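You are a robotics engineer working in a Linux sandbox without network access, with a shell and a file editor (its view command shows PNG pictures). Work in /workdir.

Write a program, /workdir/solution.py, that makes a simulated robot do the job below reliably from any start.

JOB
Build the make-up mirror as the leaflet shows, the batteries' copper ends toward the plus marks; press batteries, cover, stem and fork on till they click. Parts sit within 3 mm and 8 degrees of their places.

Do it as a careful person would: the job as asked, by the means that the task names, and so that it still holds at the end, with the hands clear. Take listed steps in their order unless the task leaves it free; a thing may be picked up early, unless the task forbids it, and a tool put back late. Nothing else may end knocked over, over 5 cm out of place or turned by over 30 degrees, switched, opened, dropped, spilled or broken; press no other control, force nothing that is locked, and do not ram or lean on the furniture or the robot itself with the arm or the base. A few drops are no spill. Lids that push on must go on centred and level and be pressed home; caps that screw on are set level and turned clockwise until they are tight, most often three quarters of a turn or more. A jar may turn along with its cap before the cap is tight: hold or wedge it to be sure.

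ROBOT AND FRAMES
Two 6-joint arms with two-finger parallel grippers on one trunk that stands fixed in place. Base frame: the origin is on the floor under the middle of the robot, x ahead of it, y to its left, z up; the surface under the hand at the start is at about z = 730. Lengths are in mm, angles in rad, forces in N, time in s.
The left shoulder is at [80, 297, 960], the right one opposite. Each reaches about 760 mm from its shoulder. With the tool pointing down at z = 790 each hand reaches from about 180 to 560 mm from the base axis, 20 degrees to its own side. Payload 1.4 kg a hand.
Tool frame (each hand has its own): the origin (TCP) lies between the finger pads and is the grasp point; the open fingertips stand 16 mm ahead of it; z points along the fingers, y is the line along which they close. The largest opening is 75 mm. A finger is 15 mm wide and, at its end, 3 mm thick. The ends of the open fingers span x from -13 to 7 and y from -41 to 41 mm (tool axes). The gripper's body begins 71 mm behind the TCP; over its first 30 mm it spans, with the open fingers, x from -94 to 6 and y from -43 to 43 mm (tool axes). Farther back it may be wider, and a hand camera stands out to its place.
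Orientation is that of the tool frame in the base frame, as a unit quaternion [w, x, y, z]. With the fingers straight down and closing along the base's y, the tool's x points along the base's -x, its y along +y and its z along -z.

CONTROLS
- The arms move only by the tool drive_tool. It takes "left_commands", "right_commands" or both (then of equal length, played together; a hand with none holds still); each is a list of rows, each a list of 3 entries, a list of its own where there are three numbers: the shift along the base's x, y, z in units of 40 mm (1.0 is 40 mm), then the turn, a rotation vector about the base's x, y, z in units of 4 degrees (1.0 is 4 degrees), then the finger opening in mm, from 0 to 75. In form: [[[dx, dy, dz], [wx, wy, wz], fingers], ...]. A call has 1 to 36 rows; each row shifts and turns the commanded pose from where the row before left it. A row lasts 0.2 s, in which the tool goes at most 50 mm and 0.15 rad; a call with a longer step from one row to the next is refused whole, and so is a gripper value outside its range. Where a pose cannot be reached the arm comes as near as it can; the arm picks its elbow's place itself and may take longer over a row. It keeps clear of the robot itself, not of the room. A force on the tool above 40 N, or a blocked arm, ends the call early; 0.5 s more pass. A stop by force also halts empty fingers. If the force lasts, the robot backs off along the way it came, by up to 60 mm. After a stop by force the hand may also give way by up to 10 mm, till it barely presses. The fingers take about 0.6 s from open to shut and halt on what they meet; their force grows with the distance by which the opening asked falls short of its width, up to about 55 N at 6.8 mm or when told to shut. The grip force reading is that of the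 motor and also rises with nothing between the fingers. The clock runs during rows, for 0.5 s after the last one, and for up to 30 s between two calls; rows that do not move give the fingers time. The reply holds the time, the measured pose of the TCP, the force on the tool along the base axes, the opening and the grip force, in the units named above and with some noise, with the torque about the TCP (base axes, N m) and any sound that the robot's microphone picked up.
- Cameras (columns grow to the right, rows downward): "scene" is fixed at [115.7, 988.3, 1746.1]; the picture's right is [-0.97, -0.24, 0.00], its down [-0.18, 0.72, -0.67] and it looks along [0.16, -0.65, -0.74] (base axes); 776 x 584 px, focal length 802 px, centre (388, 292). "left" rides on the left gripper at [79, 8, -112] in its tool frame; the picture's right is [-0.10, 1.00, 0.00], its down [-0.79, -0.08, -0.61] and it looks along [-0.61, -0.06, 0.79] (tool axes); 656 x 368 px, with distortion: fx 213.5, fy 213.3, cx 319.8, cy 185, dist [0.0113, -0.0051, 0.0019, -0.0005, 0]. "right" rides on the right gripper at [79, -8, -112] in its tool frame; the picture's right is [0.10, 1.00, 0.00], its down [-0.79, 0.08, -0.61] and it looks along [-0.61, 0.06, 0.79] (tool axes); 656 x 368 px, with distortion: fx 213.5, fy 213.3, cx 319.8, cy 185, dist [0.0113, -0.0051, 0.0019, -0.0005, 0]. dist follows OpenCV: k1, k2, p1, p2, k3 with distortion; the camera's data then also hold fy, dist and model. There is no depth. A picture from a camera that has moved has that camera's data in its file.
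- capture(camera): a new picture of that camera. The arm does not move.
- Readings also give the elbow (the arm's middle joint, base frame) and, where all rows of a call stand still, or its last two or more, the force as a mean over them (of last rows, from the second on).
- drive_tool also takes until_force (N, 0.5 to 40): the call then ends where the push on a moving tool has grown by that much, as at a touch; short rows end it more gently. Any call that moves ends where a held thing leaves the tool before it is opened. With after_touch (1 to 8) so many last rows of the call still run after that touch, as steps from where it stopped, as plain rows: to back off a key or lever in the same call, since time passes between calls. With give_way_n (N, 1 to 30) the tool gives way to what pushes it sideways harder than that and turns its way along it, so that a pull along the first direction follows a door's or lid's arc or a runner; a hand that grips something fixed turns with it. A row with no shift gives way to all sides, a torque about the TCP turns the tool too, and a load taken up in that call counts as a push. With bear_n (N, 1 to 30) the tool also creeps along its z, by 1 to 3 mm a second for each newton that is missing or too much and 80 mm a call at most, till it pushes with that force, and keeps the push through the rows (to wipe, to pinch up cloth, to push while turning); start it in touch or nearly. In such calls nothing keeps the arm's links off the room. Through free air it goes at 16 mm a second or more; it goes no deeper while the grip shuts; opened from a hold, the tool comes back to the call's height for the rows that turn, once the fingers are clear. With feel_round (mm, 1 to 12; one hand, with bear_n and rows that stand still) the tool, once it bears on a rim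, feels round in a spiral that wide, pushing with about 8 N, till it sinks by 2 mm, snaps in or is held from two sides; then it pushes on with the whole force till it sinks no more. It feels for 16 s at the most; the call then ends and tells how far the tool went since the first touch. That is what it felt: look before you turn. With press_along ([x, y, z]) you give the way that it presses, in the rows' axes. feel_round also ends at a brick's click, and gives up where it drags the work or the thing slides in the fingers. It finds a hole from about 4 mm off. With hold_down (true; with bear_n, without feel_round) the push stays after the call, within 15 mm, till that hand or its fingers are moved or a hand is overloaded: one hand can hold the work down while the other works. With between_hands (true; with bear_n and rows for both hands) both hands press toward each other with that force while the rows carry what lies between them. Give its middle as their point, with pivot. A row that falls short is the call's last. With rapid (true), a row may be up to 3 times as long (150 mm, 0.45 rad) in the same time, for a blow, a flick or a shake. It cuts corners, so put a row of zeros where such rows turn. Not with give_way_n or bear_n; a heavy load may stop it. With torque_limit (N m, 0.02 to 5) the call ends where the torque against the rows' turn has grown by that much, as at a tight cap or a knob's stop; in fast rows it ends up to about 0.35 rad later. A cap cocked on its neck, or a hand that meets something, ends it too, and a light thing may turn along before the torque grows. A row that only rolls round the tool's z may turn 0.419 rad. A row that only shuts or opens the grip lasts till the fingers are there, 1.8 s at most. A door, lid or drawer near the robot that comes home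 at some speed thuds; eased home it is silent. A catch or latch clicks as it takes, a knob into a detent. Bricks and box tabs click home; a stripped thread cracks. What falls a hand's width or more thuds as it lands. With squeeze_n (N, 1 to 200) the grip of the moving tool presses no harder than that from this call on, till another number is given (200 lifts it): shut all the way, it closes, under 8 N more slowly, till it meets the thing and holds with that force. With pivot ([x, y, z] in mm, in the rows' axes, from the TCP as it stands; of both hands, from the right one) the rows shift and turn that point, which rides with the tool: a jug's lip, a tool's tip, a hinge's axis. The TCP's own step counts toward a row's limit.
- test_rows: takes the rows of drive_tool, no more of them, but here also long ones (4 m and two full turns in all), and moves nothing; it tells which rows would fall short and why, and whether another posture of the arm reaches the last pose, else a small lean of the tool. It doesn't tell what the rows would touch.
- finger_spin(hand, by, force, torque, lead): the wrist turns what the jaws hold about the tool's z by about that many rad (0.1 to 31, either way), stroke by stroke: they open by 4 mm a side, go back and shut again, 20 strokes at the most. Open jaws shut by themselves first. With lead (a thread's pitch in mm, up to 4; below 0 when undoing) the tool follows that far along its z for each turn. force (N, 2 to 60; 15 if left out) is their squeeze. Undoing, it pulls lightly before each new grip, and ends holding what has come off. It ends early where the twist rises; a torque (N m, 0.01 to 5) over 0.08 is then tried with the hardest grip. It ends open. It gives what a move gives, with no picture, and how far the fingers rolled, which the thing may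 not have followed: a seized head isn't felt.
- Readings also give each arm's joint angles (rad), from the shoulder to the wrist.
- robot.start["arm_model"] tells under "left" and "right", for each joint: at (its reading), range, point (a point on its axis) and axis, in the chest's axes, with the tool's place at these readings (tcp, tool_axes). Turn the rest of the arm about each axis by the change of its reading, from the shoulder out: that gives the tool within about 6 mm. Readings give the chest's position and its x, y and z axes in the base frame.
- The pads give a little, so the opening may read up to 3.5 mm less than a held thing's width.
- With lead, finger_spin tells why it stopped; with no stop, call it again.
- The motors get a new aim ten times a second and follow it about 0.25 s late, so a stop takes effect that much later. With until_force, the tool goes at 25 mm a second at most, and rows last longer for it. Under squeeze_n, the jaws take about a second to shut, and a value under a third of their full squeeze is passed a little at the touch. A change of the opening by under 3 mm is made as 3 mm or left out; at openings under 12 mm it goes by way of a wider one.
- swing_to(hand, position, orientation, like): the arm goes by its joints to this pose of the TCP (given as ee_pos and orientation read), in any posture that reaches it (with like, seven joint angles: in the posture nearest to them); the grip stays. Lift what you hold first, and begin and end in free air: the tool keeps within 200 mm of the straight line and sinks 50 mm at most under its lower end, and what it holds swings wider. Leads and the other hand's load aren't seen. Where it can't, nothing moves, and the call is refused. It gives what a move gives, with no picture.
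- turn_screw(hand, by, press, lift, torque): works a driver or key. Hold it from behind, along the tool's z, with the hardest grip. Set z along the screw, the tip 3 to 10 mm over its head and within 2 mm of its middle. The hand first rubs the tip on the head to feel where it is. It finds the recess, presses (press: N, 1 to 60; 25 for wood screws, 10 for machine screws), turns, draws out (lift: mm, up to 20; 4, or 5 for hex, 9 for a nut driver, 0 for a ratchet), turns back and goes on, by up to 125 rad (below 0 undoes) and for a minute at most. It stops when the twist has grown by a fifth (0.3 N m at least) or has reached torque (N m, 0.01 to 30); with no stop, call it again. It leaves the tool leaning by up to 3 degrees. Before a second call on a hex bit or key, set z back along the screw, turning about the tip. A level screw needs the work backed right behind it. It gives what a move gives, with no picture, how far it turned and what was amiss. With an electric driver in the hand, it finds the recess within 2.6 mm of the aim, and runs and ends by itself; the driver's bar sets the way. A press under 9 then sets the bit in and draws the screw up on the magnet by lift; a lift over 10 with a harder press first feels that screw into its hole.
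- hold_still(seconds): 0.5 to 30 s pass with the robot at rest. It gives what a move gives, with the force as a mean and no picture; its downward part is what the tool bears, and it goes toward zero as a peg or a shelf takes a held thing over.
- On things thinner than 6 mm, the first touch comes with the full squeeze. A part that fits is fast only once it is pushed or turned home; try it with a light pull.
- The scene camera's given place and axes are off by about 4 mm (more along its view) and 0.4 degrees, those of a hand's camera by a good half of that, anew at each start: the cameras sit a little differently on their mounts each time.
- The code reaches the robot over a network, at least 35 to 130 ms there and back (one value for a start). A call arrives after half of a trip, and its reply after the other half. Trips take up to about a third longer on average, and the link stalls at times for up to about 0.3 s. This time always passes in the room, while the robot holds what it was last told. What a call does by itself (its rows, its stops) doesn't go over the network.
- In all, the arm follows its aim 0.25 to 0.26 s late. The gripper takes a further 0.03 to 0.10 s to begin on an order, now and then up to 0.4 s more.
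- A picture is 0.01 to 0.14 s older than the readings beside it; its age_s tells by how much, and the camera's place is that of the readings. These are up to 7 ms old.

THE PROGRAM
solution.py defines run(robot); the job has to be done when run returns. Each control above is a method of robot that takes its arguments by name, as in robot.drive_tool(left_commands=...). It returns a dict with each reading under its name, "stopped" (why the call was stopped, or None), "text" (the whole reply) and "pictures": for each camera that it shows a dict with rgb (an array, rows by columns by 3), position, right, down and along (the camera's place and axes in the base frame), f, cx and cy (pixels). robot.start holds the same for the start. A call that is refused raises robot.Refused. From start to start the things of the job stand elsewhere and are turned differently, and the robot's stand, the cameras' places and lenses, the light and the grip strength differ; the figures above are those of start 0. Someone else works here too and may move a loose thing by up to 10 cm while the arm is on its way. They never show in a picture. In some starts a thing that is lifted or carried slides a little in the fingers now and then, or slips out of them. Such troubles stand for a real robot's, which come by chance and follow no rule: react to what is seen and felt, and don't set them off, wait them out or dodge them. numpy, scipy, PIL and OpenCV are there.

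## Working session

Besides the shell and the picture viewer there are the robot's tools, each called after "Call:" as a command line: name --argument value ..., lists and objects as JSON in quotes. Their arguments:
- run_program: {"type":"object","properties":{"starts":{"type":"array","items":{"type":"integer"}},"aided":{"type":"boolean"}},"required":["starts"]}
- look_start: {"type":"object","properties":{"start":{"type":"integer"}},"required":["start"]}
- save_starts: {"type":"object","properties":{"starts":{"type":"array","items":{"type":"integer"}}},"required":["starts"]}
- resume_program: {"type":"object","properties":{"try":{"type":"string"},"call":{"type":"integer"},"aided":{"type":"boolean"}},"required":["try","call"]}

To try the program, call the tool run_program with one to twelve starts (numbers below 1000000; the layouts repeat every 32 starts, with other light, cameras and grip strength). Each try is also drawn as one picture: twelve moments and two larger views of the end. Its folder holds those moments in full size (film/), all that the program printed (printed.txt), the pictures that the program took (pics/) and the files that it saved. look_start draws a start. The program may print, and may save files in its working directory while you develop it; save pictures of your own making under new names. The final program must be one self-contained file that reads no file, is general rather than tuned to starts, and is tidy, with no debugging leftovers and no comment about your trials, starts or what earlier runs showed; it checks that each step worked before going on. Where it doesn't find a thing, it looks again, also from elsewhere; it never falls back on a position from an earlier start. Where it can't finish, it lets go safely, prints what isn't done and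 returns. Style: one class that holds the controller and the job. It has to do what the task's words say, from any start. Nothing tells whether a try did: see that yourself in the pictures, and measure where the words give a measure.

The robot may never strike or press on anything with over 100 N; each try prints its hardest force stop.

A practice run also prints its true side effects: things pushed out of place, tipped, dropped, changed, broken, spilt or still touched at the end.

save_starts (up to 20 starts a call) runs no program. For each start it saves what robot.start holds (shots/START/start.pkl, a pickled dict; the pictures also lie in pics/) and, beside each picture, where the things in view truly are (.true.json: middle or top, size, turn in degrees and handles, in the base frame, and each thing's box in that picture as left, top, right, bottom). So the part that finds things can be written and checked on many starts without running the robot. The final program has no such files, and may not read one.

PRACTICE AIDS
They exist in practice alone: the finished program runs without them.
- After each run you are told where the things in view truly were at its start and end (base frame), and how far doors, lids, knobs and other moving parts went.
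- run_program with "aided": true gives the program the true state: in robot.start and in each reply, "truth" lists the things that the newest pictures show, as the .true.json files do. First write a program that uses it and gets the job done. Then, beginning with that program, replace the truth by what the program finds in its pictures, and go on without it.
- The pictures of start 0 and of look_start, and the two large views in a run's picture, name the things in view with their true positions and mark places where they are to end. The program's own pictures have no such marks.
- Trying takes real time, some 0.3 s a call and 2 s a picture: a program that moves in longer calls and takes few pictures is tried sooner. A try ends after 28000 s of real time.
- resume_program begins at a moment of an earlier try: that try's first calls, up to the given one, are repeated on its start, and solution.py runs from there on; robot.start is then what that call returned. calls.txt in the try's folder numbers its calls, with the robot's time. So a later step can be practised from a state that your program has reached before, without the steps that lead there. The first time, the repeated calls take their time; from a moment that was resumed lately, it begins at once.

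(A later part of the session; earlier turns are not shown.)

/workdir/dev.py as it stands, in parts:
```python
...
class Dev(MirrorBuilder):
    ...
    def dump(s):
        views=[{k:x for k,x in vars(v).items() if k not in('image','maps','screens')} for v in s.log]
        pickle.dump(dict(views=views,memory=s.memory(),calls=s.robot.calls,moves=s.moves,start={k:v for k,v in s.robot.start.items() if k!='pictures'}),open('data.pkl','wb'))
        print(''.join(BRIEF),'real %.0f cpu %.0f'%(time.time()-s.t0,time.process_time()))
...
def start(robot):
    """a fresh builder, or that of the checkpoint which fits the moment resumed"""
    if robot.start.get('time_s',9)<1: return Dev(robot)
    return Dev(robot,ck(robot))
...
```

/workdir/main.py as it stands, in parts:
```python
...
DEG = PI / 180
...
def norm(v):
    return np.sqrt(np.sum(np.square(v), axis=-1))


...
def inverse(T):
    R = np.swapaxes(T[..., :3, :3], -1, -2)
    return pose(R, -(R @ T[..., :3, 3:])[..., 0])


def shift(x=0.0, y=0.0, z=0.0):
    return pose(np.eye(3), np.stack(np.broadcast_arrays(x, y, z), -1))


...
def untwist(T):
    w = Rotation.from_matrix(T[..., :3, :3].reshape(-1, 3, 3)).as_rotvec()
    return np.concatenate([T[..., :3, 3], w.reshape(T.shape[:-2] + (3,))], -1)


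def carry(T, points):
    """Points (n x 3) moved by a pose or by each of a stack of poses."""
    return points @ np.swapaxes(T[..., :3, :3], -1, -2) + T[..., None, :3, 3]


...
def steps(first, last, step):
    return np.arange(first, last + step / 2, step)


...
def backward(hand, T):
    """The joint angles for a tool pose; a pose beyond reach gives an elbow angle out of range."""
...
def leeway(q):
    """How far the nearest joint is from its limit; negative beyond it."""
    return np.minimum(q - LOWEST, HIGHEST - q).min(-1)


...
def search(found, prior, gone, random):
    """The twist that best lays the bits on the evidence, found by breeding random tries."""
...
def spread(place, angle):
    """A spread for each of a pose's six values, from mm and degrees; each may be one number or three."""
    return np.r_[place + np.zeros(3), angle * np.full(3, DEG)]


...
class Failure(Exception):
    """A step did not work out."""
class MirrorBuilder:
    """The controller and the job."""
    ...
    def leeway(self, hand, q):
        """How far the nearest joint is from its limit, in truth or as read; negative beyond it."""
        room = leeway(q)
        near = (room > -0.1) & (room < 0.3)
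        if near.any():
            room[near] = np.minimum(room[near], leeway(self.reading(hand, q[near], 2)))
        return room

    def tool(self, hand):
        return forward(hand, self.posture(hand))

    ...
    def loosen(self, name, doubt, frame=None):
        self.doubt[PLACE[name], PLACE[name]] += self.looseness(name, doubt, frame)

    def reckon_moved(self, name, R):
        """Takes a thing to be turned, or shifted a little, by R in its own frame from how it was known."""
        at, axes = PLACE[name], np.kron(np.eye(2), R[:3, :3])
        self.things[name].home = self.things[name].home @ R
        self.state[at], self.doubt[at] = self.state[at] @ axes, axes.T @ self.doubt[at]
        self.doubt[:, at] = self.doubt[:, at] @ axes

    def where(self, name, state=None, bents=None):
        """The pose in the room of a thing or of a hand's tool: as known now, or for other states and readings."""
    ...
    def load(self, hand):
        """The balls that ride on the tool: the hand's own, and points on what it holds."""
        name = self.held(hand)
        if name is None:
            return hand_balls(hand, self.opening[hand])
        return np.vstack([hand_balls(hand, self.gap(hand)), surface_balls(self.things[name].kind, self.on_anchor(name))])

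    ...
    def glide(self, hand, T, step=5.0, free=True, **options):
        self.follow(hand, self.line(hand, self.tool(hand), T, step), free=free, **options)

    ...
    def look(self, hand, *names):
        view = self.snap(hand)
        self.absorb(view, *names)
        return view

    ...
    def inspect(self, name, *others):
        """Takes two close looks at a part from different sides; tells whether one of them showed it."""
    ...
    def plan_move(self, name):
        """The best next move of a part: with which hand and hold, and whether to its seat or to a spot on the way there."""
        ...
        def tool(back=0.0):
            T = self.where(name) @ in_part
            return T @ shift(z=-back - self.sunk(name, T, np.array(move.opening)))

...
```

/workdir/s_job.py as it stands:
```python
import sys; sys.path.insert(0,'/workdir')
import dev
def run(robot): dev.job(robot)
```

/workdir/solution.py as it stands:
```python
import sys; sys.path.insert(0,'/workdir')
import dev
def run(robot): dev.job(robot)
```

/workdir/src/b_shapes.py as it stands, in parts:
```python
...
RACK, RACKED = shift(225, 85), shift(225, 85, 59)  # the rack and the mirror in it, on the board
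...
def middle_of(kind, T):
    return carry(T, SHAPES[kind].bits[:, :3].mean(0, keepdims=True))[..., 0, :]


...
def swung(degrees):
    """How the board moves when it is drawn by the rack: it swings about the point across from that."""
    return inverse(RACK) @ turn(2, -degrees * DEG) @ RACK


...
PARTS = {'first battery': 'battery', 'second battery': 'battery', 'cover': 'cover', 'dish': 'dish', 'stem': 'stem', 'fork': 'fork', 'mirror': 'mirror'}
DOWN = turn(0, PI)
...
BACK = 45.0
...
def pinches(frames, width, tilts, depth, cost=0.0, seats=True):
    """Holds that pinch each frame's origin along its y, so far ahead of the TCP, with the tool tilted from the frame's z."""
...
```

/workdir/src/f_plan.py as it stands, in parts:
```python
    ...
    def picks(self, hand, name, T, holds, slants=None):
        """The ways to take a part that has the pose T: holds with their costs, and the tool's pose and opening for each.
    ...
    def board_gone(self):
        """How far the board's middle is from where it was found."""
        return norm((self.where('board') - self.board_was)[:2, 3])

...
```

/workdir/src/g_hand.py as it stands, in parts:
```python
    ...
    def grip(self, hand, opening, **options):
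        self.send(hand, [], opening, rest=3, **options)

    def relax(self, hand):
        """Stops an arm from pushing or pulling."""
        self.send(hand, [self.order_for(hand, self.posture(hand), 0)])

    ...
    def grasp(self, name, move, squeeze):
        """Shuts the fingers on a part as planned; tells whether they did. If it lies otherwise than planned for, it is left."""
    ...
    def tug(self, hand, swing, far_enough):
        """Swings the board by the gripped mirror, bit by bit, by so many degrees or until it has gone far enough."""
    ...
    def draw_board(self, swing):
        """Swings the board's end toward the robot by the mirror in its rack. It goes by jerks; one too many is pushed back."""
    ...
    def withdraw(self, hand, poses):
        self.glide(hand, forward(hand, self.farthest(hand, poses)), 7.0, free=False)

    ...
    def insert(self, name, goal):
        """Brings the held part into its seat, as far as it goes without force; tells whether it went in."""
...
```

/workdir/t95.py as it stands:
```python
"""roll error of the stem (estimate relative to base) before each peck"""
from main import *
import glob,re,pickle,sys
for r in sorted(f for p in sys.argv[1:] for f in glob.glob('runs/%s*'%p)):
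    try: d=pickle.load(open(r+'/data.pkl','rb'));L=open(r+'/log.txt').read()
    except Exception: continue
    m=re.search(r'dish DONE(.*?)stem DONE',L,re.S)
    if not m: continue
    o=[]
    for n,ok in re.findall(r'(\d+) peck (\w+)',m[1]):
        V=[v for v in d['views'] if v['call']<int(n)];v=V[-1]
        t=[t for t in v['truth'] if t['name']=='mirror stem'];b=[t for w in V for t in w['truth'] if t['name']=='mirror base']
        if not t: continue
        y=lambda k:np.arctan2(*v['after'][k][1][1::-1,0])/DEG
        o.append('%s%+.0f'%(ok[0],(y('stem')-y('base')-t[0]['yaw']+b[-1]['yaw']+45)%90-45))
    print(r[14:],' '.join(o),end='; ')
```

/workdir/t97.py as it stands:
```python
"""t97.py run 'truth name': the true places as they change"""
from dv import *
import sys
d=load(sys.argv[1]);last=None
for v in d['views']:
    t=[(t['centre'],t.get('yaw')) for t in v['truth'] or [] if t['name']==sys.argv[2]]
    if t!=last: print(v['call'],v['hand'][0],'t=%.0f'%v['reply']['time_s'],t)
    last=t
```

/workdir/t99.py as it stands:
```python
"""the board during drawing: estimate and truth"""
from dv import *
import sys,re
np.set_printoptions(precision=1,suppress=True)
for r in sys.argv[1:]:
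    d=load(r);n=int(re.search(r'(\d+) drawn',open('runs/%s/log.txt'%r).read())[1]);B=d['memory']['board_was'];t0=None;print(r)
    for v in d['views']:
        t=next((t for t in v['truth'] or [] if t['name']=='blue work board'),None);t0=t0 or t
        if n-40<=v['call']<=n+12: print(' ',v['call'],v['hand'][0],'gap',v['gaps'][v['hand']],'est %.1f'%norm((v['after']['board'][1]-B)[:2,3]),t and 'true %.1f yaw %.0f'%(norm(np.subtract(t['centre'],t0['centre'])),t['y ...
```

Call:
resume_program --try "063_start198" --call 95 --aided true

```text
start 198: the program ran to its end; ended at 276 s after 50 calls; force stops 0; side effects: none; picture: runs/064_start198/film.png
truly, at the start (base frame, mm): earring dish middle [408.0, -415.0, 747.0], turned 115.0 degrees; round mirror middle [565.0, -306.0, 799.0], turned -96.0 degrees; battery middle [665.0, -24.0, 744.0], turned -180.0 degrees; battery middle [548.0, 116.0, 747.0], turned -52.0 degrees; battery cover middle [372.0, 151.0, 751.0], turned 32.0 degrees; mirror stem middle [372.0, -105.0, 754.0], turned 35.0 degrees; mirror fork middle [538.0, 182.0, 751.0], turned 55.0 degrees; blue work board middle [503.0, -74.0, 766.0], turned -96.0 degrees; mirror base middle [523.0, -76.0, 758.0], turned -96.0 degrees
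truly, at the end (base frame, mm): earring dish middle [362.0, -418.0, 747.0], turned -171.0 degrees; round mirror middle [496.0, -319.0, 799.0], turned -102.0 degrees; battery middle [658.0, -112.0, 737.0], turned -159.0 degrees; battery middle [507.0, -26.0, 773.0], turned -102.0 degrees; battery cover middle [357.0, 157.0, 751.0], turned 26.0 degrees; mirror stem middle [329.0, -96.0, 754.0], turned 24.0 degrees; mirror fork middle [526.0, 168.0, 751.0], turned 48.0 degrees; mirror base middle [481.0, -86.0, 758.0], turned -102.0 degrees; blue work board middle [461.0, -81.0, 766.0], turned -102.0 degrees
D real 246 cpu 5
```

```bash
cd /workdir && export OMP_NUM_THREADS=1 OPENBLAS_NUM_THREADS=1; cp s_job.py solution.py; sed -i 's/n-26/n-40/' t99.py; python t99.py 064_start198
```

```text
064_start198
  105 r gap 14.1 est 1.1 true 0.0 yaw 0 [9.1, 0.7, -2.9] {'board': 0.75}
  107 r gap 14.4 est 0.9 true 0.0 yaw 0 [8.4, 2.1, -3.5] {'board': 0.76}
  109 r gap 15.0 est 0.9 true 0.0 yaw 0 [11.2, 0.8, -3.3] {'board': 0.72}
  111 r gap 14.4 est 10.0 true 11.4 yaw -1 [8.0, 0.4, -2.8] {'board': 0.73}
  113 r gap 15.0 est 10.4 true 11.4 yaw -1 [10.6, 0.5, -3.2] {'board': 0.71}
  115 r gap 14.7 est 17.7 true 19.6 yaw -3 [7.9, 1.1, -2.9] {'board': 0.67}
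  117 r gap 15.0 est 18.4 true 19.6 yaw -3 [11.3, -0.9, -3.7] {'board': 0.68}
  119 r gap 14.7 est 26.6 true 29.8 yaw -4 [7.5, 0.5, -3.1] {'board': 0.71}
  121 r gap 15.0 est 26.8 true 29.8 yaw -4 [12.0, -0.3, -4.6] {'board': 0.67}
  123 r gap 14.1 est 40.9 true 42.6 yaw -6 [6.6, 0.1, -2.2] {'board': 0.75}
  126 r gap 13.8 est 40.8 true 42.6 yaw -6 [-2.4, -0.6, 0.3] {'board': 0.73}
  128 r gap 13.8 est 40.8 true 42.6 yaw -6 [-4.4, 0.0, 0.8] {'board': 0.74}
  130 r gap 13.8 est 40.3 true 42.6 yaw -6 [-6.4, -2.1, 2.6] {'board': 0.73}
  132 r gap 13.8 est 39.9 true 42.6 yaw -6 [-6.4, -2.9, 5.1] {'board': 0.68}
  134 r gap 13.8 est 39.3 true 42.6 yaw -6 [-8.5, -1.8, 4.5] {'board': 0.66}
  136 r gap 13.8 est 39.7 true 42.6 yaw -6 [-9.7, -2.2, 4.6] {'board': 0.76}
  138 r gap 14.1 est 39.8 true 42.6 yaw -6 [-11.4, -2.0, 6.5] {'board': 0.71}
  143 r gap 0.0 est 40.6 true 42.6 yaw -6 [-2.1, 0.3, -0.1] {'board': 0.77, 'mirror': 0.46}
  145 r gap 0.0 est 40.5 true 42.6 yaw -6 [-0.3, 0.3, 1.8] {'board': 0.79, 'base': 0.75, 'mirror': 0.49}
```

```bash
cd /workdir && export OMP_NUM_THREADS=1 OPENBLAS_NUM_THREADS=1; cat ck.py; cat > t100.py <<'E'
from ck import *
for f in sys.argv[2:]:
    s=load(f);n=sys.argv[1];print(f,s.where(n)[:3,3],carry(inverse(s.where('board')),s.where(n)[None,:3,3]))
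    for k in range(3):
        m=MirrorBuilder.plan_move(s,n);print('  cost %.1f'%m.cost,*((m.hand,m.hold['width'],m.seated,m.tool[:3,3],'tilt %d'%(np.arccos(-m.tool[2,2])/DEG),'pick cost %.1f'%m.hold['cost'],'leeway',s.leeway(m.hand,backward(m.hand,m.tool[None]))) if np.isfinite(m.cost) else ()))
E
grep -h 'plan second\|plan first' runs/0[3-6]*_start{70,102,134,166,198}/log.txt | cut -c1-100; grep -h 'plan' runs/0[56]*/log.txt | awk '{for(i=1;i<=NF;i++) if($i=="cost" && $(i+1)>8.5) print}' | head -20
```

```text
from dv import *
import pickle
def ck(run,n):
    d=pickle.load(open(f'/workdir/runs/{run}/ck_{n}.pkl','rb'));d.pop('n');s=MirrorBuilder.__new__(MirrorBuilder);vars(s).update(d);s.grips={k:grips(k) for k in ALIKE};return s
def why(s,h,q):
    out={}
    for n,x in s.scenery().items(): out[n]=s.clearance(h,q[None],None,{n:x},True)[0]
    out['other']=s.clearance(h,q[None],None,{})[0]
    return {k:round(v,1) for k,v in out.items() if v<35}
  40 plan first  r w14 tilt 38 47 cost 9.0 spot
  50 plan first  r w14 tilt False 56 cost 4.1 spot
  57 plan first  r w14 tilt 12 15 cost 2.1 seat
  65 plan first  r w14 tilt 11 15 cost 2.2 seat
  88 plan second l w50 tilt 20 7 cost 5.6 spot
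  97 plan second l w50 tilt False 1 cost 3.0 spot
  104 plan second r w14 tilt 24 23 cost 1.7 seat
  40 plan first  l w50 tilt 10 11 cost 6.0 spot
  50 plan first  l w50 tilt False 6 cost 3.6 spot
  57 plan first  r w14 tilt 12 15 cost 1.9 seat
  95 plan second r w14 tilt 37 47 cost 9.1 spot
  104 plan second r w14 tilt False 55 cost 4.2 spot
  112 plan second r w14 tilt 12 15 cost 1.7 seat
  40 plan first  r w14 tilt 38 47 cost 9.9 spot
  49 plan first  r w14 tilt False 47 cost 4.8 spot
  56 plan first  r w14 tilt 12 15 cost 1.9 seat
  78 plan second l w50 tilt 20 8 cost 5.4 spot
  87 plan second l w50 tilt False 7 cost 3.1 spot
  94 plan second r w14 tilt 24 24 cost 1.7 seat
  40 plan first  l w50 tilt 10 10 cost 5.9 spot
  53 plan first  l w50 tilt False 11 cost 3.6 spot
  65 plan first  r w14 tilt 11 15 cost 2.0 seat
  134 plan second r w14 tilt 32 40 cost 6.6 spot
  142 plan second r w14 tilt 35 36 cost 3.0 seat
  62 plan second l w14 tilt 39 47 cost 9.3 spot
  156 plan stem r w18 tilt 36 10 cost 9.8 spot
  175 plan stem r w18 tilt 35 25 cost 11.1 spot
  217 plan fork l w10 tilt False 20 cost 31.8 spot
  95 plan second r w14 tilt 37 47 cost 9.1 spot
  139 plan stem r w18 tilt 37 33 cost 12.5 spot
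  242 plan mirror r w14 tilt 36 35 cost 11.9 seat
  40 plan first  r w14 tilt 38 47 cost 9.9 spot
  149 plan stem l w30 tilt 45 36 cost 10.8 spot
  211 plan mirror r w14 tilt 42 41 cost 17.4 seat
  153 plan stem l w30 tilt 46 47 cost 10.5 spot
  155 plan stem r w18 tilt 40 7 cost 9.7 spotgrep: runs/0[3-6]*_start70/log.txt: No such file or directory
```

```bash
cd /workdir && export OMP_NUM_THREADS=1 OPENBLAS_NUM_THREADS=1; sed -i 's/s=load(f)/s=ck(*f.split(":"))/; 1s/.*/from ck import *;import sys/' t100.py; python t100.py 'second battery' 063_start198:95 052_start134:95 2>&1 | tail; grep -H 'cost 12.5\|cost 11.1\|cost 10.[58]\|cost 17.4\|cost 11.9' runs/0[56]*/log.txt | cut -c1-100
```

```text
063_start198:95 [676.99 -25.12 740.97] [[-65.74 168.72   0.97]]
  cost inf
  cost inf
  cost inf
052_start134:95 [664.99 -24.99 743.31] [[-65.18 157.14   3.31]]
  cost 9.1 right 14.0 False [638.2  -26.66 760.97] tilt 37 pick cost 3.4 leeway [0.08]
  cost 8.9 right 14.0 False [638.2  -26.66 760.97] tilt 37 pick cost 3.4 leeway [0.08]
  cost 8.9 right 14.0 False [638.2  -26.66 760.97] tilt 37 pick cost 3.4 leeway [0.08]
runs/050_start212/log.txt:  175 plan stem r w18 tilt 35 25 cost 11.1 spot
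runs/052_start136/log.txt:  139 plan stem r w18 tilt 37 33 cost 12.5 spot
runs/055_start146/log.txt:  242 plan mirror r w14 tilt 36 35 cost 11.9 seat
runs/057_start168/log.txt:  149 plan stem l w30 tilt 45 36 cost 10.8 spot
runs/058_start178/log.txt:  211 plan mirror r w14 tilt 42 41 cost 17.4 seat
runs/063_start200/log.txt:  153 plan stem l w30 tilt 46 47 cost 10.5 spot
```

```bash
cd /workdir && export OMP_NUM_THREADS=1 OPENBLAS_NUM_THREADS=1; python t97.py 063_start198 battery | sed 's/\.0//g' | cut -c1-110 | head -24; grep -B3 -A3 'plan mirror' runs/058_start178/log.txt runs/055_start146/log.txt | cut -c10-150
```

```text
5 l t=8 [([665, -24, 744], -180), ([548, 116, 747], -52)]
53 l t=125 [([665, -24, 744], -180), ([549, 115, 774], -52)]
55 l t=133 [([665, -24, 744], -180), ([389, 47, 779], -101)]
61 l t=143 [([665, -24, 744], -180), ([390, 47, 747], -101)]
77 r t=180 [([665, -24, 744], -180), ([390, 47, 777], -101)]
79 r t=185 [([665, -24, 744], -180), ([545, -13, 811], -95)]
81 r t=187 [([665, -24, 744], -180), ([543, -14, 796], -95)]
97 r t=230 [([665, -24, 744], -180), ([542, -14, 773], -95)]
111 r t=246 [([665, -25, 744], -180), ([542, -14, 773], -95)]
113 r t=249 [([657, -32, 744], -172), ([532, -18, 773], -97)]
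117 r t=254 [([650, -37, 744], -168), ([524, -22, 773], -99)]
121 r t=258 [([643, -42, 743], -164), ([517, -25, 773], -100)]
125 r t=263 [([642, -43, 743], -164), ([515, -25, 773], -101)]
127 r t=266 [([644, -89, 737], -159), ([503, -27, 773], -103)]
132 r t=274 [([653, -114, 737], -159), ([503, -27, 773], -103)]
150 r t=320 [([654, -114, 765], -159), ([503, -27, 773], -103)]
152 r t=325 [([479, -21, 815], -103), ([503, -27, 773], -103)]
154 r t=327 [([480, -23, 792], -104), ([503, -27, 773], -103)]
171 l t=359 [([478, -21, 773], -103), ([503, -27, 773], -103)]
start178/log.txt-  194 peck True t3(0.7 0.4 23.1) (-0.2 -0.4 13.6) j(0.9 -2.6 2.1) (0.6 -1.6 2.5)
start178/log.txt-  209 press True 4 17N[-0.2  0.4 -1.9]
start178/log.txt-  211 fork DONE  t=412
start178/log.txt:  211 plan mirror r w14 tilt 42 41 cost 17.4 seat
start178/log.txt-  240 drawn 3 [  4.6 -12.3   0.    0.    0.   -1.9]
start178/log.txt:  240 plan mirror r w14 tilt 36 35 cost 2.6 seat
start178/log.txt-  262 peck True t1(0.2 0.4 28.2) (0.9 -0.3 13.3) (0.7 -0.3 1.0)
start178/log.txt-  270 mirror DONE [ 0.5 -0.5  1.1 -0.3 -0.  -0.2] t=530
start178/log.txt-  274 dish DONE [-0.4  0.2  0.9  0.1 -0.1  0. ] t=545

start146/log.txt-  225 peck True t0(0.5 0.1 22.2) (0.1 0.3 13.9) j(0.8 -1.1 2.4) (-0.6 -0.1 2.2)
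start146/log.txt-  240 press True 4 20N[-2.   0.6 -3.8]
start146/log.txt-  242 fork DONE  t=484
start146/log.txt:  242 plan mirror r w14 tilt 36 35 cost 11.9 seat
start146/log.txt-  268 upset mirror [ 0.1  1.5 -0.6  0.8  0.2  0.5] 0.44
start146/log.txt-  270 drawn 3 [  4.  -14.7   0.    0.    0.   -2.4]
start146/log.txt:  270 plan mirror r w14 tilt 30 29 cost 2.0 seat
start146/log.txt-  296 peck True t4(-1.6 -0.4 29.8) (-0.9 0.6 19.0) j(0.7 -0.1 10.8) (1.5 0.6 3.0)
start146/log.txt-  305 mirror DONE [ 0.3 -0.4  1.2  0.   0.3 -0.4] t=608
start146/log.txt-  310 dish DONE [-0.1  0.9  0.5  0.2  0.2  0.1] t=626
```

```bash
cd /workdir && ./ed <<'E'
@@ src/b_shapes.py
<<<<
ENOUGH_DRAWN, MOST_DRAWN = 34.0, 45.0
====
HOPELESS = 20.0
ENOUGH_DRAWN, MOST_DRAWN = 33.0, 44.0
>>>>
@@ src/f_plan.py
<<<<
        if cost < (3.5 if name == 'mirror' else 12.5) or not racked or self.draws > 2 or self.board_gone() > ENOUGH_DRAWN - 4:
====
        aboard = (np.abs(middle_of(PARTS[name], inverse(self.where('board')) @ self.where(name))[:2]) < (340, 160)).all()
        spent = self.draws > 2 or self.board_gone() > ENOUGH_DRAWN - 2
        if cost < (3.5 if name == 'mirror' else HOPELESS) or spent or not (racked and aboard):
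>>>>
@@ src/g_hand.py
<<<<
self.tug(hand, -3, lambda
====
self.tug(hand, -7, lambda
>>>>
@@ src/h_job.py
<<<<
        swing = 0 if
====
        if move.cost > HOPELESS and not in_hand and self.inspect(name):
            move = self.plan_move(name)
        swing = 0 if
>>>>
E
ls runs/050_start212/ck_2*; grep -A3 'fork DONE' runs/050_start212/log.txt | cut -c1-100; cat > solution.py <<'E'
import sys; sys.path.insert(0,'/workdir')
import dev,main
def run(robot):
    main.MOST_DRAWN=33.0
    s=dev.start(robot);s.draw_board(8);s.dump()
E
```

```text
runs/050_start212/ck_203.pkl
runs/050_start212/ck_227.pkl
runs/050_start212/ck_235.pkl
runs/050_start212/ck_252.pkl
runs/050_start212/ck_267.pkl
  267 fork DONE  t=542
  301 drawn 8 [ 12.7 -39.6   0.    0.    0.   -6.5]
  301 plan mirror r w14 tilt 36 35 cost 3.5 seat
  309 upset mirror [ 3.6 -0.2 -1.2  0.1 -9.9  0.3] 0.60
```

Call:
resume_program --try "063_start198" --call 95 --aided true

```text
start 198: the program ran to its end; ended at 292 s after 57 calls; force stops 0; side effects: none; picture: runs/065_start198/film.png
truly, at the start (base frame, mm): earring dish middle [408.0, -415.0, 747.0], turned 115.0 degrees; round mirror middle [565.0, -306.0, 799.0], turned -96.0 degrees; battery middle [665.0, -24.0, 744.0], turned -180.0 degrees; battery middle [548.0, 116.0, 747.0], turned -52.0 degrees; battery cover middle [372.0, 151.0, 751.0], turned 32.0 degrees; mirror stem middle [372.0, -105.0, 754.0], turned 35.0 degrees; mirror fork middle [538.0, 182.0, 751.0], turned 55.0 degrees; blue work board middle [503.0, -74.0, 766.0], turned -96.0 degrees; mirror base middle [523.0, -76.0, 758.0], turned -96.0 degrees
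truly, at the end (base frame, mm): earring dish middle [368.0, -418.0, 747.0], turned 179.0 degrees; round mirror middle [505.0, -317.0, 799.0], turned -101.0 degrees; battery middle [639.0, -44.0, 743.0], turned -164.0 degrees; battery middle [512.0, -25.0, 773.0], turned -101.0 degrees; battery cover middle [359.0, 156.0, 751.0], turned 27.0 degrees; mirror stem middle [335.0, -98.0, 754.0], turned 26.0 degrees; mirror fork middle [528.0, 170.0, 751.0], turned 49.0 degrees; mirror base middle [487.0, -85.0, 758.0], turned -101.0 degrees; blue work board middle [467.0, -81.0, 766.0], turned -101.0 degrees; make-up mirror leaflet middle [832.0, -67.0, 863.0], turned -104.0 degrees
D real 269 cpu 5
```

```bash
cd /workdir && export OMP_NUM_THREADS=1 OPENBLAS_NUM_THREADS=1; cp s_job.py solution.py; python t99.py 065_start198 | tail -15
```

```text
  120 r gap 14.7 est 23.6 true 23.8 yaw -3 [11.6, 0.0, 0.3] {'board': 0.66}
  122 r gap 14.4 est 36.4 true 36.7 yaw -5 [5.7, 0.3, -2.7] {'board': 0.71}
  125 r gap 13.8 est 35.9 true 36.7 yaw -5 [-4.5, -1.5, 0.3] {'board': 0.71}
  127 r gap 13.8 est 35.7 true 36.7 yaw -5 [-6.8, -1.1, 1.5] {'board': 0.68}
  129 r gap 13.8 est 35.4 true 36.7 yaw -5 [-7.0, -2.8, 3.0] {'board': 0.7}
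  131 r gap 13.8 est 35.1 true 36.7 yaw -5 [-7.4, -2.4, 4.3] {'board': 0.71}
  133 r gap 13.8 est 34.9 true 36.7 yaw -5 [-9.0, -1.8, 5.7] {'board': 0.71}
  135 r gap 13.8 est 34.8 true 36.7 yaw -5 [-9.8, -1.9, 5.1] {'board': 0.7}
  137 r gap 14.1 est 33.7 true 36.7 yaw -5 [-9.2, -3.6, 6.6] {'board': 0.65}
  139 r gap 14.1 est 34.3 true 36.7 yaw -5 [-11.6, -3.6, 7.1] {'board': 0.71}
  141 r gap 14.4 est 33.7 true 36.7 yaw -5 [-11.4, -3.8, 5.7] {'board': 0.66}
  143 r gap 14.7 est 34.0 true 36.7 yaw -5 [-13.5, -4.1, 6.1] {'board': 0.64}
  145 r gap 14.7 est 34.4 true 36.7 yaw -5 [-15.8, -3.7, 6.8] {'board': 0.73}
  150 r gap 0.0 est 35.6 true 36.7 yaw -5 [-2.5, 1.2, -0.3] {'board': 0.7, 'mirror': 0.49}
  152 r gap 0.0 est 35.5 true 36.7 yaw -5 [-2.0, -0.1, 0.3] {'board': 0.79, 'mirror': 0.48}
```

Call:
resume_program --try "063_start198" --call 95 --aided true

```text
start 198: the program ran to its end; ended at 923 s after 325 calls; force stops 0; side effects: none; picture: runs/066_start198/film.png
truly, at the start (base frame, mm): earring dish middle [408.0, -415.0, 747.0], turned 115.0 degrees; round mirror middle [565.0, -306.0, 799.0], turned -96.0 degrees; battery middle [665.0, -24.0, 744.0], turned -180.0 degrees; battery middle [548.0, 116.0, 747.0], turned -52.0 degrees; battery cover middle [372.0, 151.0, 751.0], turned 32.0 degrees; mirror stem middle [372.0, -105.0, 754.0], turned 35.0 degrees; mirror fork middle [538.0, 182.0, 751.0], turned 55.0 degrees; blue work board middle [503.0, -74.0, 766.0], turned -96.0 degrees; mirror base middle [523.0, -76.0, 758.0], turned -96.0 degrees
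truly, at the end (base frame, mm): earring dish middle [517.0, -140.0, 774.0], turned -152.0 degrees; round mirror middle [524.0, -76.0, 934.0], turned -97.0 degrees; battery cover middle [531.0, -13.0, 774.0], turned 84.0 degrees; mirror stem middle [524.0, -77.0, 812.0], turned -7.0 degrees; mirror fork middle [524.0, -77.0, 896.0], turned 83.0 degrees
~[128 second battery slipped out of the fingers]+Pseco +Pcove +dish -------[294 stem does not go into its seat]~+Pstem +Pfork +mirr dish  real 1721 cpu 67
```

```bash
cd /workdir && export OMP_NUM_THREADS=1 OPENBLAS_NUM_THREADS=1; sed -n '/dish DONE/,/stem DONE/p' runs/066_start198/log.txt | head -22 | cut -c1-150; python t95.py 066; echo; python t95.py 05 061 062 063; grep -A4 'drawn 8' runs/042_start148/log.txt | cut -c1-120; sed -n '/^def roll_shown/,/^def /p' main.py
```

```text
  208 dish DONE [ 0.3 -0.5  0.8  0.1 -0.1  0.3] t=429
  208 plan stem r w18 tilt 22 70 cost 3.8 seat
  213 plan stem r w18 tilt 21 70 cost 3.8 seat
  234 peck False t1(-0.0 -0.6 21.4) (0.7 0.4 13.4) j(-0.2 -0.6 13.3) j(1.5 0.4 13.0)
  243 peck False t1(0.0 -0.8 23.5) (-0.2 -0.2 12.6) j(1.2 0.7 12.8) j(-0.3 -0.3 12.5)
  250 peck False t0(0.5 0.8 18.9) (-0.9 -0.1 13.7) j(1.5 0.0 12.9) j(0.2 -0.6 12.9)
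  258 peck False t1(0.7 1.3 23.0) (-0.6 0.8 12.9) j(1.9 1.2 12.4) j(1.6 1.2 12.6)
  268 peck False t1(0.4 0.1 20.2) (-0.1 0.1 12.8) j(-0.0 -0.2 12.3) j(0.4 0.2 12.3) j(0.3 0.1 12.3)
  277 peck False t2(1.1 -0.2 21.5) (-0.1 -0.3 13.4) j(0.7 0.1 13.4) j(1.7 0.9 13.4)
  285 peck False t1(0.9 2.0 21.2) (-0.8 0.4 13.3) j(-0.8 -0.1 13.1) j(-0.1 0.4 13.0)
  289 upset stem [ -0.3   0.   -2.4   0.    0.6 -10.1] 0.47
  294 TROUBLE the stem does not go into its seat
  294 plan stem l w18 tilt 50 40 cost 5.1 spot
  303 plan stem l w18 tilt False 40 cost 3.4 spot
  306 upset stem [ 3.2 -0.7  1.2 -0.6 -3.2 -0.4] 0.64
  311 plan stem r w18 tilt 30 30 cost 1.4 seat
  321 upset stem [ -0.6   1.2 -15.2   2.5   0.7  -0.6] 0.55
  333 peck True t0(-0.4 0.7 22.6) (-1.4 0.5 13.2) j(1.0 0.3 3.8) (0.6 0.4 1.7)
  339 press True 5 23N[-0.   1.2 -3.2]
  341 stem DONE  t=741
  419 dish DONE [ 0.2 -0.5  0.7  0.1 -0.   0.3] t=917
198 F-6 F-6 F-5 F-1 F-3 F-3 F+0 T+1; 
128 T-0; 212 T+0; 216 F-10 F-10 T+1; 218 T+0; 129 T-1; 130 T-0; 131 T+1; 132 T-0; 133 T-1; 134 T+1; 135 F+0 F-3 F-0 T-0; 136 T-0; 137 T-1; 138 T-2; 139 T+1; 141 T+0; 142 T-1; 143 T+2; 144 T-1; 145 T-0; 146 F+4 F+4 F+3 T+2; 147 T-1; 149 F+7 T+1; 150 T-1; 151 T+1; 152 F+6 F+6 F+4 T-1; 153 F+6 F+1 T+2; 154 F-3 F-5 F-4 T+2; 155 T+1; 156 T-2; 157 T+0; 158 T+0; 160 T+0; 161 T-3; 162 T-0; 164 T+1; 165 F+7 F+6 F+6 F+5 F+5 T-0; 166 T-1; 167 T+2; 168 T-0; 169 T+1; 171 T+0; 172 T-0; 173 T-1; 174 T+2; 175 T-0; 176 T-2; 177 T-1; 178 T-1; 179 T-1; 181 T+0; 182 T+0; 183 T-0; 184 T-2; 185 T-1; 207 T+0; 208 T+1; 186 T-1; 188 F+1 T+1; 189 T+1; 190 T-1; 191 T-1; 192 T+1; 193 T-1; 194 T-0; 195 T-1; 196 T+1; 197 F+4 T-1; 198 T+1; 199 T-0; 200 T-0; 201 T+3;   279 drawn 8 [ 10.8 -30.8   0.    0.    0.   -5.4]
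  279 plan mirror r w14 tilt 42 41 cost 4.6 seat
  288 upset mirror [  7.6  -0.5  -8.7   0.3 -10.1   0.4] 0.59
  296 TROUBLE the base is not where it was
  305 spot base True [543.9 -33.6 760.5]
def roll_shown(view, kind, M):
    """The turn about its axis by which a nearly round part shows in a view to be rolled from the pose M, if it clearly is."""
    part, rolls, merits = ROUND[kind], steps(-44, 44, 2) * DEG, []
    if kind == 'mirror' and abs(unit(M[:3, 3]) @ M[:3, 1]) < 0.25:
        return np.eye(4)
    for roll in rolls:
        seen, merit = visible_bits(view, kind, part.marks, M @ turn(part.axis, roll)), 0.0
        for sign in (1, -1) if len(seen.local) else ():
            merit += sign * edge_evidence(view, seen, steps(-1, 1, 0.5))[1].mean(1) @ np.minimum(seen.length, 4)
            seen.across = seen.across[:, ::-1] * (1, -1)
        merits.append(merit)
    roll, evidence = rolls[np.argmax(merits)], max(merits) - merits[len(rolls) // 2]
    return turn(part.axis, roll * (evidence > part.least + 4 * abs(roll)))


# ---------------------------------------------------------------- finding things

def relief(things):
```

```bash
cd /workdir && ./ed <<'E'
@@ src/b_shapes.py
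<<<<
(0, 0, 5, -5, 0, 9, -9)
====
(0, 0, 5, -5, 0, 9, -9, 3, -3, 0)
>>>>
@@ src/g_hand.py
<<<<
* 0.2 * attempt)
====
* 0.2 * min(attempt, 4))
>>>>
<<<<
        """Swings the board by the gripped mirror, bit by bit, by so many degrees or until it has gone far enough."""
====
        """Swings the board by the gripped mirror, bit by bit, by so many degrees or until it has gone far enough.
        An arm that pushes is also told upward, as it would else bear down on the board."""
>>>>
<<<<
start @ swung(ahead) @ on_board
====
shift(z=max(-3 * ahead, 0)) @ start @ swung(ahead) @ on_board
>>>>
E
cat > solution.py <<'E'
import sys; sys.path.insert(0,'/workdir')
import dev,main
def run(robot):
    main.MOST_DRAWN=33.0
    s=dev.start(robot);s.draw_board(8);s.dump()
E
echo '063_start198/ck_95.pkl 050_start212/ck_267.pkl' > resume.txt
```

```text
(no output)
```

Call:
resume_program --try "063_start198" --call 95 --aided true

```text
start 198: the program ran to its end; ended at 284 s after 54 calls; force stops 0; side effects: none; picture: runs/067_start198/film.png
truly, at the start (base frame, mm): earring dish middle [408.0, -415.0, 747.0], turned 115.0 degrees; round mirror middle [565.0, -306.0, 799.0], turned -96.0 degrees; battery middle [665.0, -24.0, 744.0], turned -180.0 degrees; battery middle [548.0, 116.0, 747.0], turned -52.0 degrees; battery cover middle [372.0, 151.0, 751.0], turned 32.0 degrees; mirror stem middle [372.0, -105.0, 754.0], turned 35.0 degrees; mirror fork middle [538.0, 182.0, 751.0], turned 55.0 degrees; blue work board middle [503.0, -74.0, 766.0], turned -96.0 degrees; mirror base middle [523.0, -76.0, 758.0], turned -96.0 degrees
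truly, at the end (base frame, mm): earring dish middle [386.0, -421.0, 747.0], turned 145.0 degrees; round mirror middle [535.0, -314.0, 799.0], turned -98.0 degrees; battery middle [669.0, -75.0, 737.0], turned -160.0 degrees; battery middle [527.0, -22.0, 773.0], turned -98.0 degrees; battery cover middle [365.0, 152.0, 751.0], turned 29.0 degrees; mirror stem middle [351.0, -104.0, 754.0], turned 36.0 degrees; mirror fork middle [533.0, 174.0, 751.0], turned 52.0 degrees; mirror base middle [504.0, -83.0, 758.0], turned -99.0 degrees; blue work board middle [485.0, -80.0, 766.0], turned -99.0 degrees; make-up mirror leaflet middle [832.0, -67.0, 863.0], turned -104.0 degrees
D real 276 cpu 5
```

Call:
resume_program --try "050_start212" --call 267 --aided true

```text
start 212: the program ran to its end; ended at 639 s after 58 calls; force stops 0; side effects: none; picture: runs/068_start212/film.png
truly, at the start (base frame, mm): earring dish middle [418.0, -321.0, 749.0], turned 60.0 degrees; round mirror middle [656.0, -228.0, 799.0], turned -86.0 degrees; battery middle [371.0, 247.0, 742.0], turned 32.0 degrees; battery middle [704.0, 161.0, 744.0], turned -166.0 degrees; battery cover middle [389.0, 69.0, 750.0], turned 164.0 degrees; mirror stem middle [687.0, -48.0, 754.0], turned 32.0 degrees; mirror fork middle [534.0, 236.0, 751.0], turned -51.0 degrees; blue work board middle [556.0, -9.0, 766.0], turned -86.0 degrees; mirror base middle [576.0, -8.0, 758.0], turned -86.0 degrees
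truly, at the end (base frame, mm): earring dish middle [537.0, -88.0, 774.0], turned -48.0 degrees; round mirror middle [594.0, -252.0, 799.0], turned -92.0 degrees; battery middle [555.0, 39.0, 773.0], turned -92.0 degrees; battery cover middle [542.0, 40.0, 774.0], turned -92.0 degrees; mirror stem middle [539.0, -24.0, 812.0], turned -92.0 degrees; mirror fork middle [539.0, -24.0, 896.0], turned 88.0 degrees; mirror base middle [539.0, -24.0, 758.0], turned -92.0 degrees; blue work board middle [519.0, -24.0, 766.0], turned -92.0 degrees
D real 328 cpu 7
```

```bash
cd /workdir && export OMP_NUM_THREADS=1 OPENBLAS_NUM_THREADS=1; python t99.py 067_start198 | tail -14;  python t99.py 068_start212
```

```text
  119 r gap 15.0 est 24.5 true 24.7 yaw -4 [12.4, 0.0, -3.9] {'board': 0.68}
  121 r gap 14.4 est 34.1 true 35.9 yaw -5 [7.0, 0.3, -2.9] {'board': 0.67}
  124 r gap 13.8 est 33.3 true 35.9 yaw -5 [-3.6, -0.7, -0.5] {'board': 0.69}
  126 r gap 13.8 est 32.8 true 35.9 yaw -5 [-4.7, 0.3, -2.2] {'board': 0.7}
  128 r gap 13.8 est 32.7 true 35.9 yaw -5 [-6.8, -0.9, -0.7] {'board': 0.69}
  130 r gap 13.8 est 33.1 true 35.9 yaw -5 [-5.6, -0.6, -0.5] {'board': 0.75}
  132 r gap 13.8 est 32.3 true 35.9 yaw -5 [-8.5, -0.1, -1.1] {'board': 0.67}
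  134 r gap 13.8 est 32.9 true 34.9 yaw -5 [-9.7, -1.3, -2.5] {'board': 0.74}
  136 r gap 13.8 est 32.3 true 34.9 yaw -5 [-9.6, -2.9, -2.3] {'board': 0.67}
  138 r gap 14.1 est 32.1 true 34.9 yaw -5 [-11.3, -2.0, -2.8] {'board': 0.69}
  140 r gap 14.1 est 31.9 true 34.9 yaw -5 [-12.1, -3.3, -3.0] {'board': 0.67}
  142 r gap 14.1 est 18.5 true 19.0 yaw -3 [-8.8, -1.4, -2.7] {'board': 0.72}
  147 r gap 0.0 est 18.6 true 19.0 yaw -3 [-1.5, -0.3, 0.7] {'board': 0.73, 'mirror': 0.52}
  149 r gap 0.0 est 18.2 true 19.0 yaw -3 [-3.9, -1.3, -0.6] {'board': 0.74, 'mirror': 0.37}
068_start212
  286 r gap 17.5 est 16.9 true 18.8 yaw -3 [8.7, 1.1, -2.5] {'board': 0.71}
  288 r gap 17.9 est 17.6 true 18.8 yaw -3 [13.6, 2.9, -3.4] {'board': 0.7}
  290 r gap 17.5 est 26.2 true 28.6 yaw -5 [9.3, 2.1, -2.4] {'board': 0.7}
  292 r gap 17.9 est 27.1 true 28.6 yaw -5 [12.9, 2.7, -4.4] {'board': 0.7}
  294 r gap 16.7 est 38.7 true 40.9 yaw -7 [7.3, 0.9, -1.4] {'board': 0.68}
  297 r gap 16.3 est 38.9 true 40.9 yaw -7 [-5.3, -0.1, 1.9] {'board': 0.68}
  299 r gap 15.6 est 38.6 true 40.9 yaw -7 [-6.9, -1.4, 3.0] {'board': 0.68}
  301 r gap 15.6 est 38.3 true 40.9 yaw -7 [-9.7, -2.6, 3.6] {'board': 0.7}
  303 r gap 15.2 est 38.2 true 40.9 yaw -7 [-8.9, -3.9, 4.0] {'board': 0.69}
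  305 r gap 14.8 est 38.4 true 40.9 yaw -7 [-11.2, -3.8, 5.3] {'board': 0.73}
  307 r gap 14.8 est 38.4 true 40.9 yaw -7 [-10.9, -3.3, 6.0] {'board': 0.74}
  309 r gap 14.8 est 38.4 true 40.9 yaw -7 [-11.8, -5.0, 5.9] {'board': 0.75}
  311 r gap 14.8 est 38.3 true 40.9 yaw -6 [-13.8, -3.5, 4.1] {'board': 0.74}
  313 r gap 14.8 est 38.3 true 40.9 yaw -6 [-13.3, -4.3, 4.0] {'board': 0.73}
  315 r gap 14.8 est 38.2 true 40.9 yaw -6 [-12.5, -5.3, 5.5] {'board': 0.71}
  317 r gap 14.8 est 38.1 true 39.9 yaw -6 [-5.9, -5.7, 8.7] {'board': 0.73}
  322 r gap 0.0 est 39.8 true 39.9 yaw -6 [0.1, -0.9, 0.1] {'board': 0.68, 'mirror': 0.59}
  325 r gap 0.0 est 40.0 true 39.9 yaw -6 [-3.0, 0.2, 0.7] {'board': 0.67, 'base': 0.52, 'mirror': 0.53}
```

```bash
cd /workdir && ./ed <<'E'
@@ src/b_shapes.py
<<<<
ENOUGH_DRAWN, MOST_DRAWN = 33.0, 44.0
====
MOST_DRAWN = 45.0
>>>>
@@ src/f_plan.py
<<<<
ENOUGH_DRAWN - 2
====
MOST_DRAWN - 14
>>>>
@@ src/g_hand.py
[[[[     def tug( ...     def withdraw(
    def draw_board(self, swing):
        """Swings the board's end toward the robot by the mirror in its rack, bit by bit. The soft arm winds up and lets the
        board follow by jerks, so it stops before the next jerk could take the board's middle too far."""
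        self.draws += 1
        holds = pinches(shift(z=47) @ DOWN, 14, steps(-30, 30, 15), 6)
        pick = self.picks('right', 'mirror', self.where('mirror'), holds, (steps(-32, 32, 4), (0,)))
        if not len(pick.holds):
            raise Failure('the mirror is out of reach')
        hand, k, start = pick.hand, np.argmin(pick.holds['cost']), self.where('board')
        if not self.grasp('mirror', Record(hand=hand, hold=pick.holds[k], tool=pick.tools[k], opening=pick.openings[k]), 40):
            return
        on_board, wound = inverse(start) @ self.tool(hand), -3
        for ahead in steps(1, swing + 4, 1):
            before = self.tool(hand)
            self.glide(hand, start @ swung(ahead) @ on_board, free=False)
            went = norm((self.tool(hand) - before)[:2, 3]) / norm((swung(1) @ RACK - RACK)[:2, 3])
            wound = 1 if went > 0.7 else wound + 1
            self.reckon_moved('board', swung(went))
            self.loosen('board', went * spread((2, 2, 0), (0, 0, 0.5)))
            self.look(hand)
            if untwist(inverse(start) @ self.where('board'))[5] < -swing * DEG or self.board_gone() + 6.2 * wound > MOST_DRAWN:
                break
        self.relax(hand)
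        self.grip(hand, pick.openings[k])
        self.withdraw(hand, self.tool(hand) @ shift(z=-steps(25, BACK, 10)))
        self.loosen('board', spread((2, 2, 0), (0, 0, 0.5)))
        self.inspect('mirror')

]]]]
E
cp s_job.py solution.py
cat > t101.py <<'E'
"""each jerk of the board against the steps wound up"""
from dv import *
import re,glob
o=[]
for f in sorted(glob.glob('runs/0[56]*/log.txt')):
    m=re.search(r'(\d+) drawn',open(f).read())
    if not m or f[5:8] in('064','065','067','068'): continue
    d=load(f.split('/')[1]);n=int(m[1]);V=[v for v in d['views'] if n-45<v['call']<n and 10<v['gaps']['right']<24 and not v['names']]
    c=lambda v:np.array(next(t for t in v['truth'] if t['name']=='blue work board')['centre'])
    try: g=[norm(c(v)-c(V[0])) for v in V]
    except StopIteration: continue
    w=-3;s=[]
    for a,b in zip([0]+g,g):
        if b-a>4: s.append('%d:%.0f'%(w,b-a));w=1
        else: w+=1
    print(f[5:17],*s,end=' | ')
E
export OMP_NUM_THREADS=1 OPENBLAS_NUM_THREADS=1; python t101.py
```

```text
050_start212 0:10 2:9 2:10 2:12 | 050_start216 2:12 2:10 | 050_start218 -1:7 1:5 1:5 1:4 1:6 2:8 | 052_start135 1:9 3:14 | 055_start146 0:7 2:10 | 056_start152 1:9 3:12 | 056_start154 -1:6 2:7 1:7 1:4 1:6 | 057_start166 2:12 | 058_start172 1:11 2:9 2:11 | 058_start178 1:12 | 061_start184 1:9 2:11 2:9 | 062_start186 -1:8 2:8 1:6 2:10 | 063_start198 1:12 2:10 2:8 3:15 | 063_start199 3:16 | 
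```

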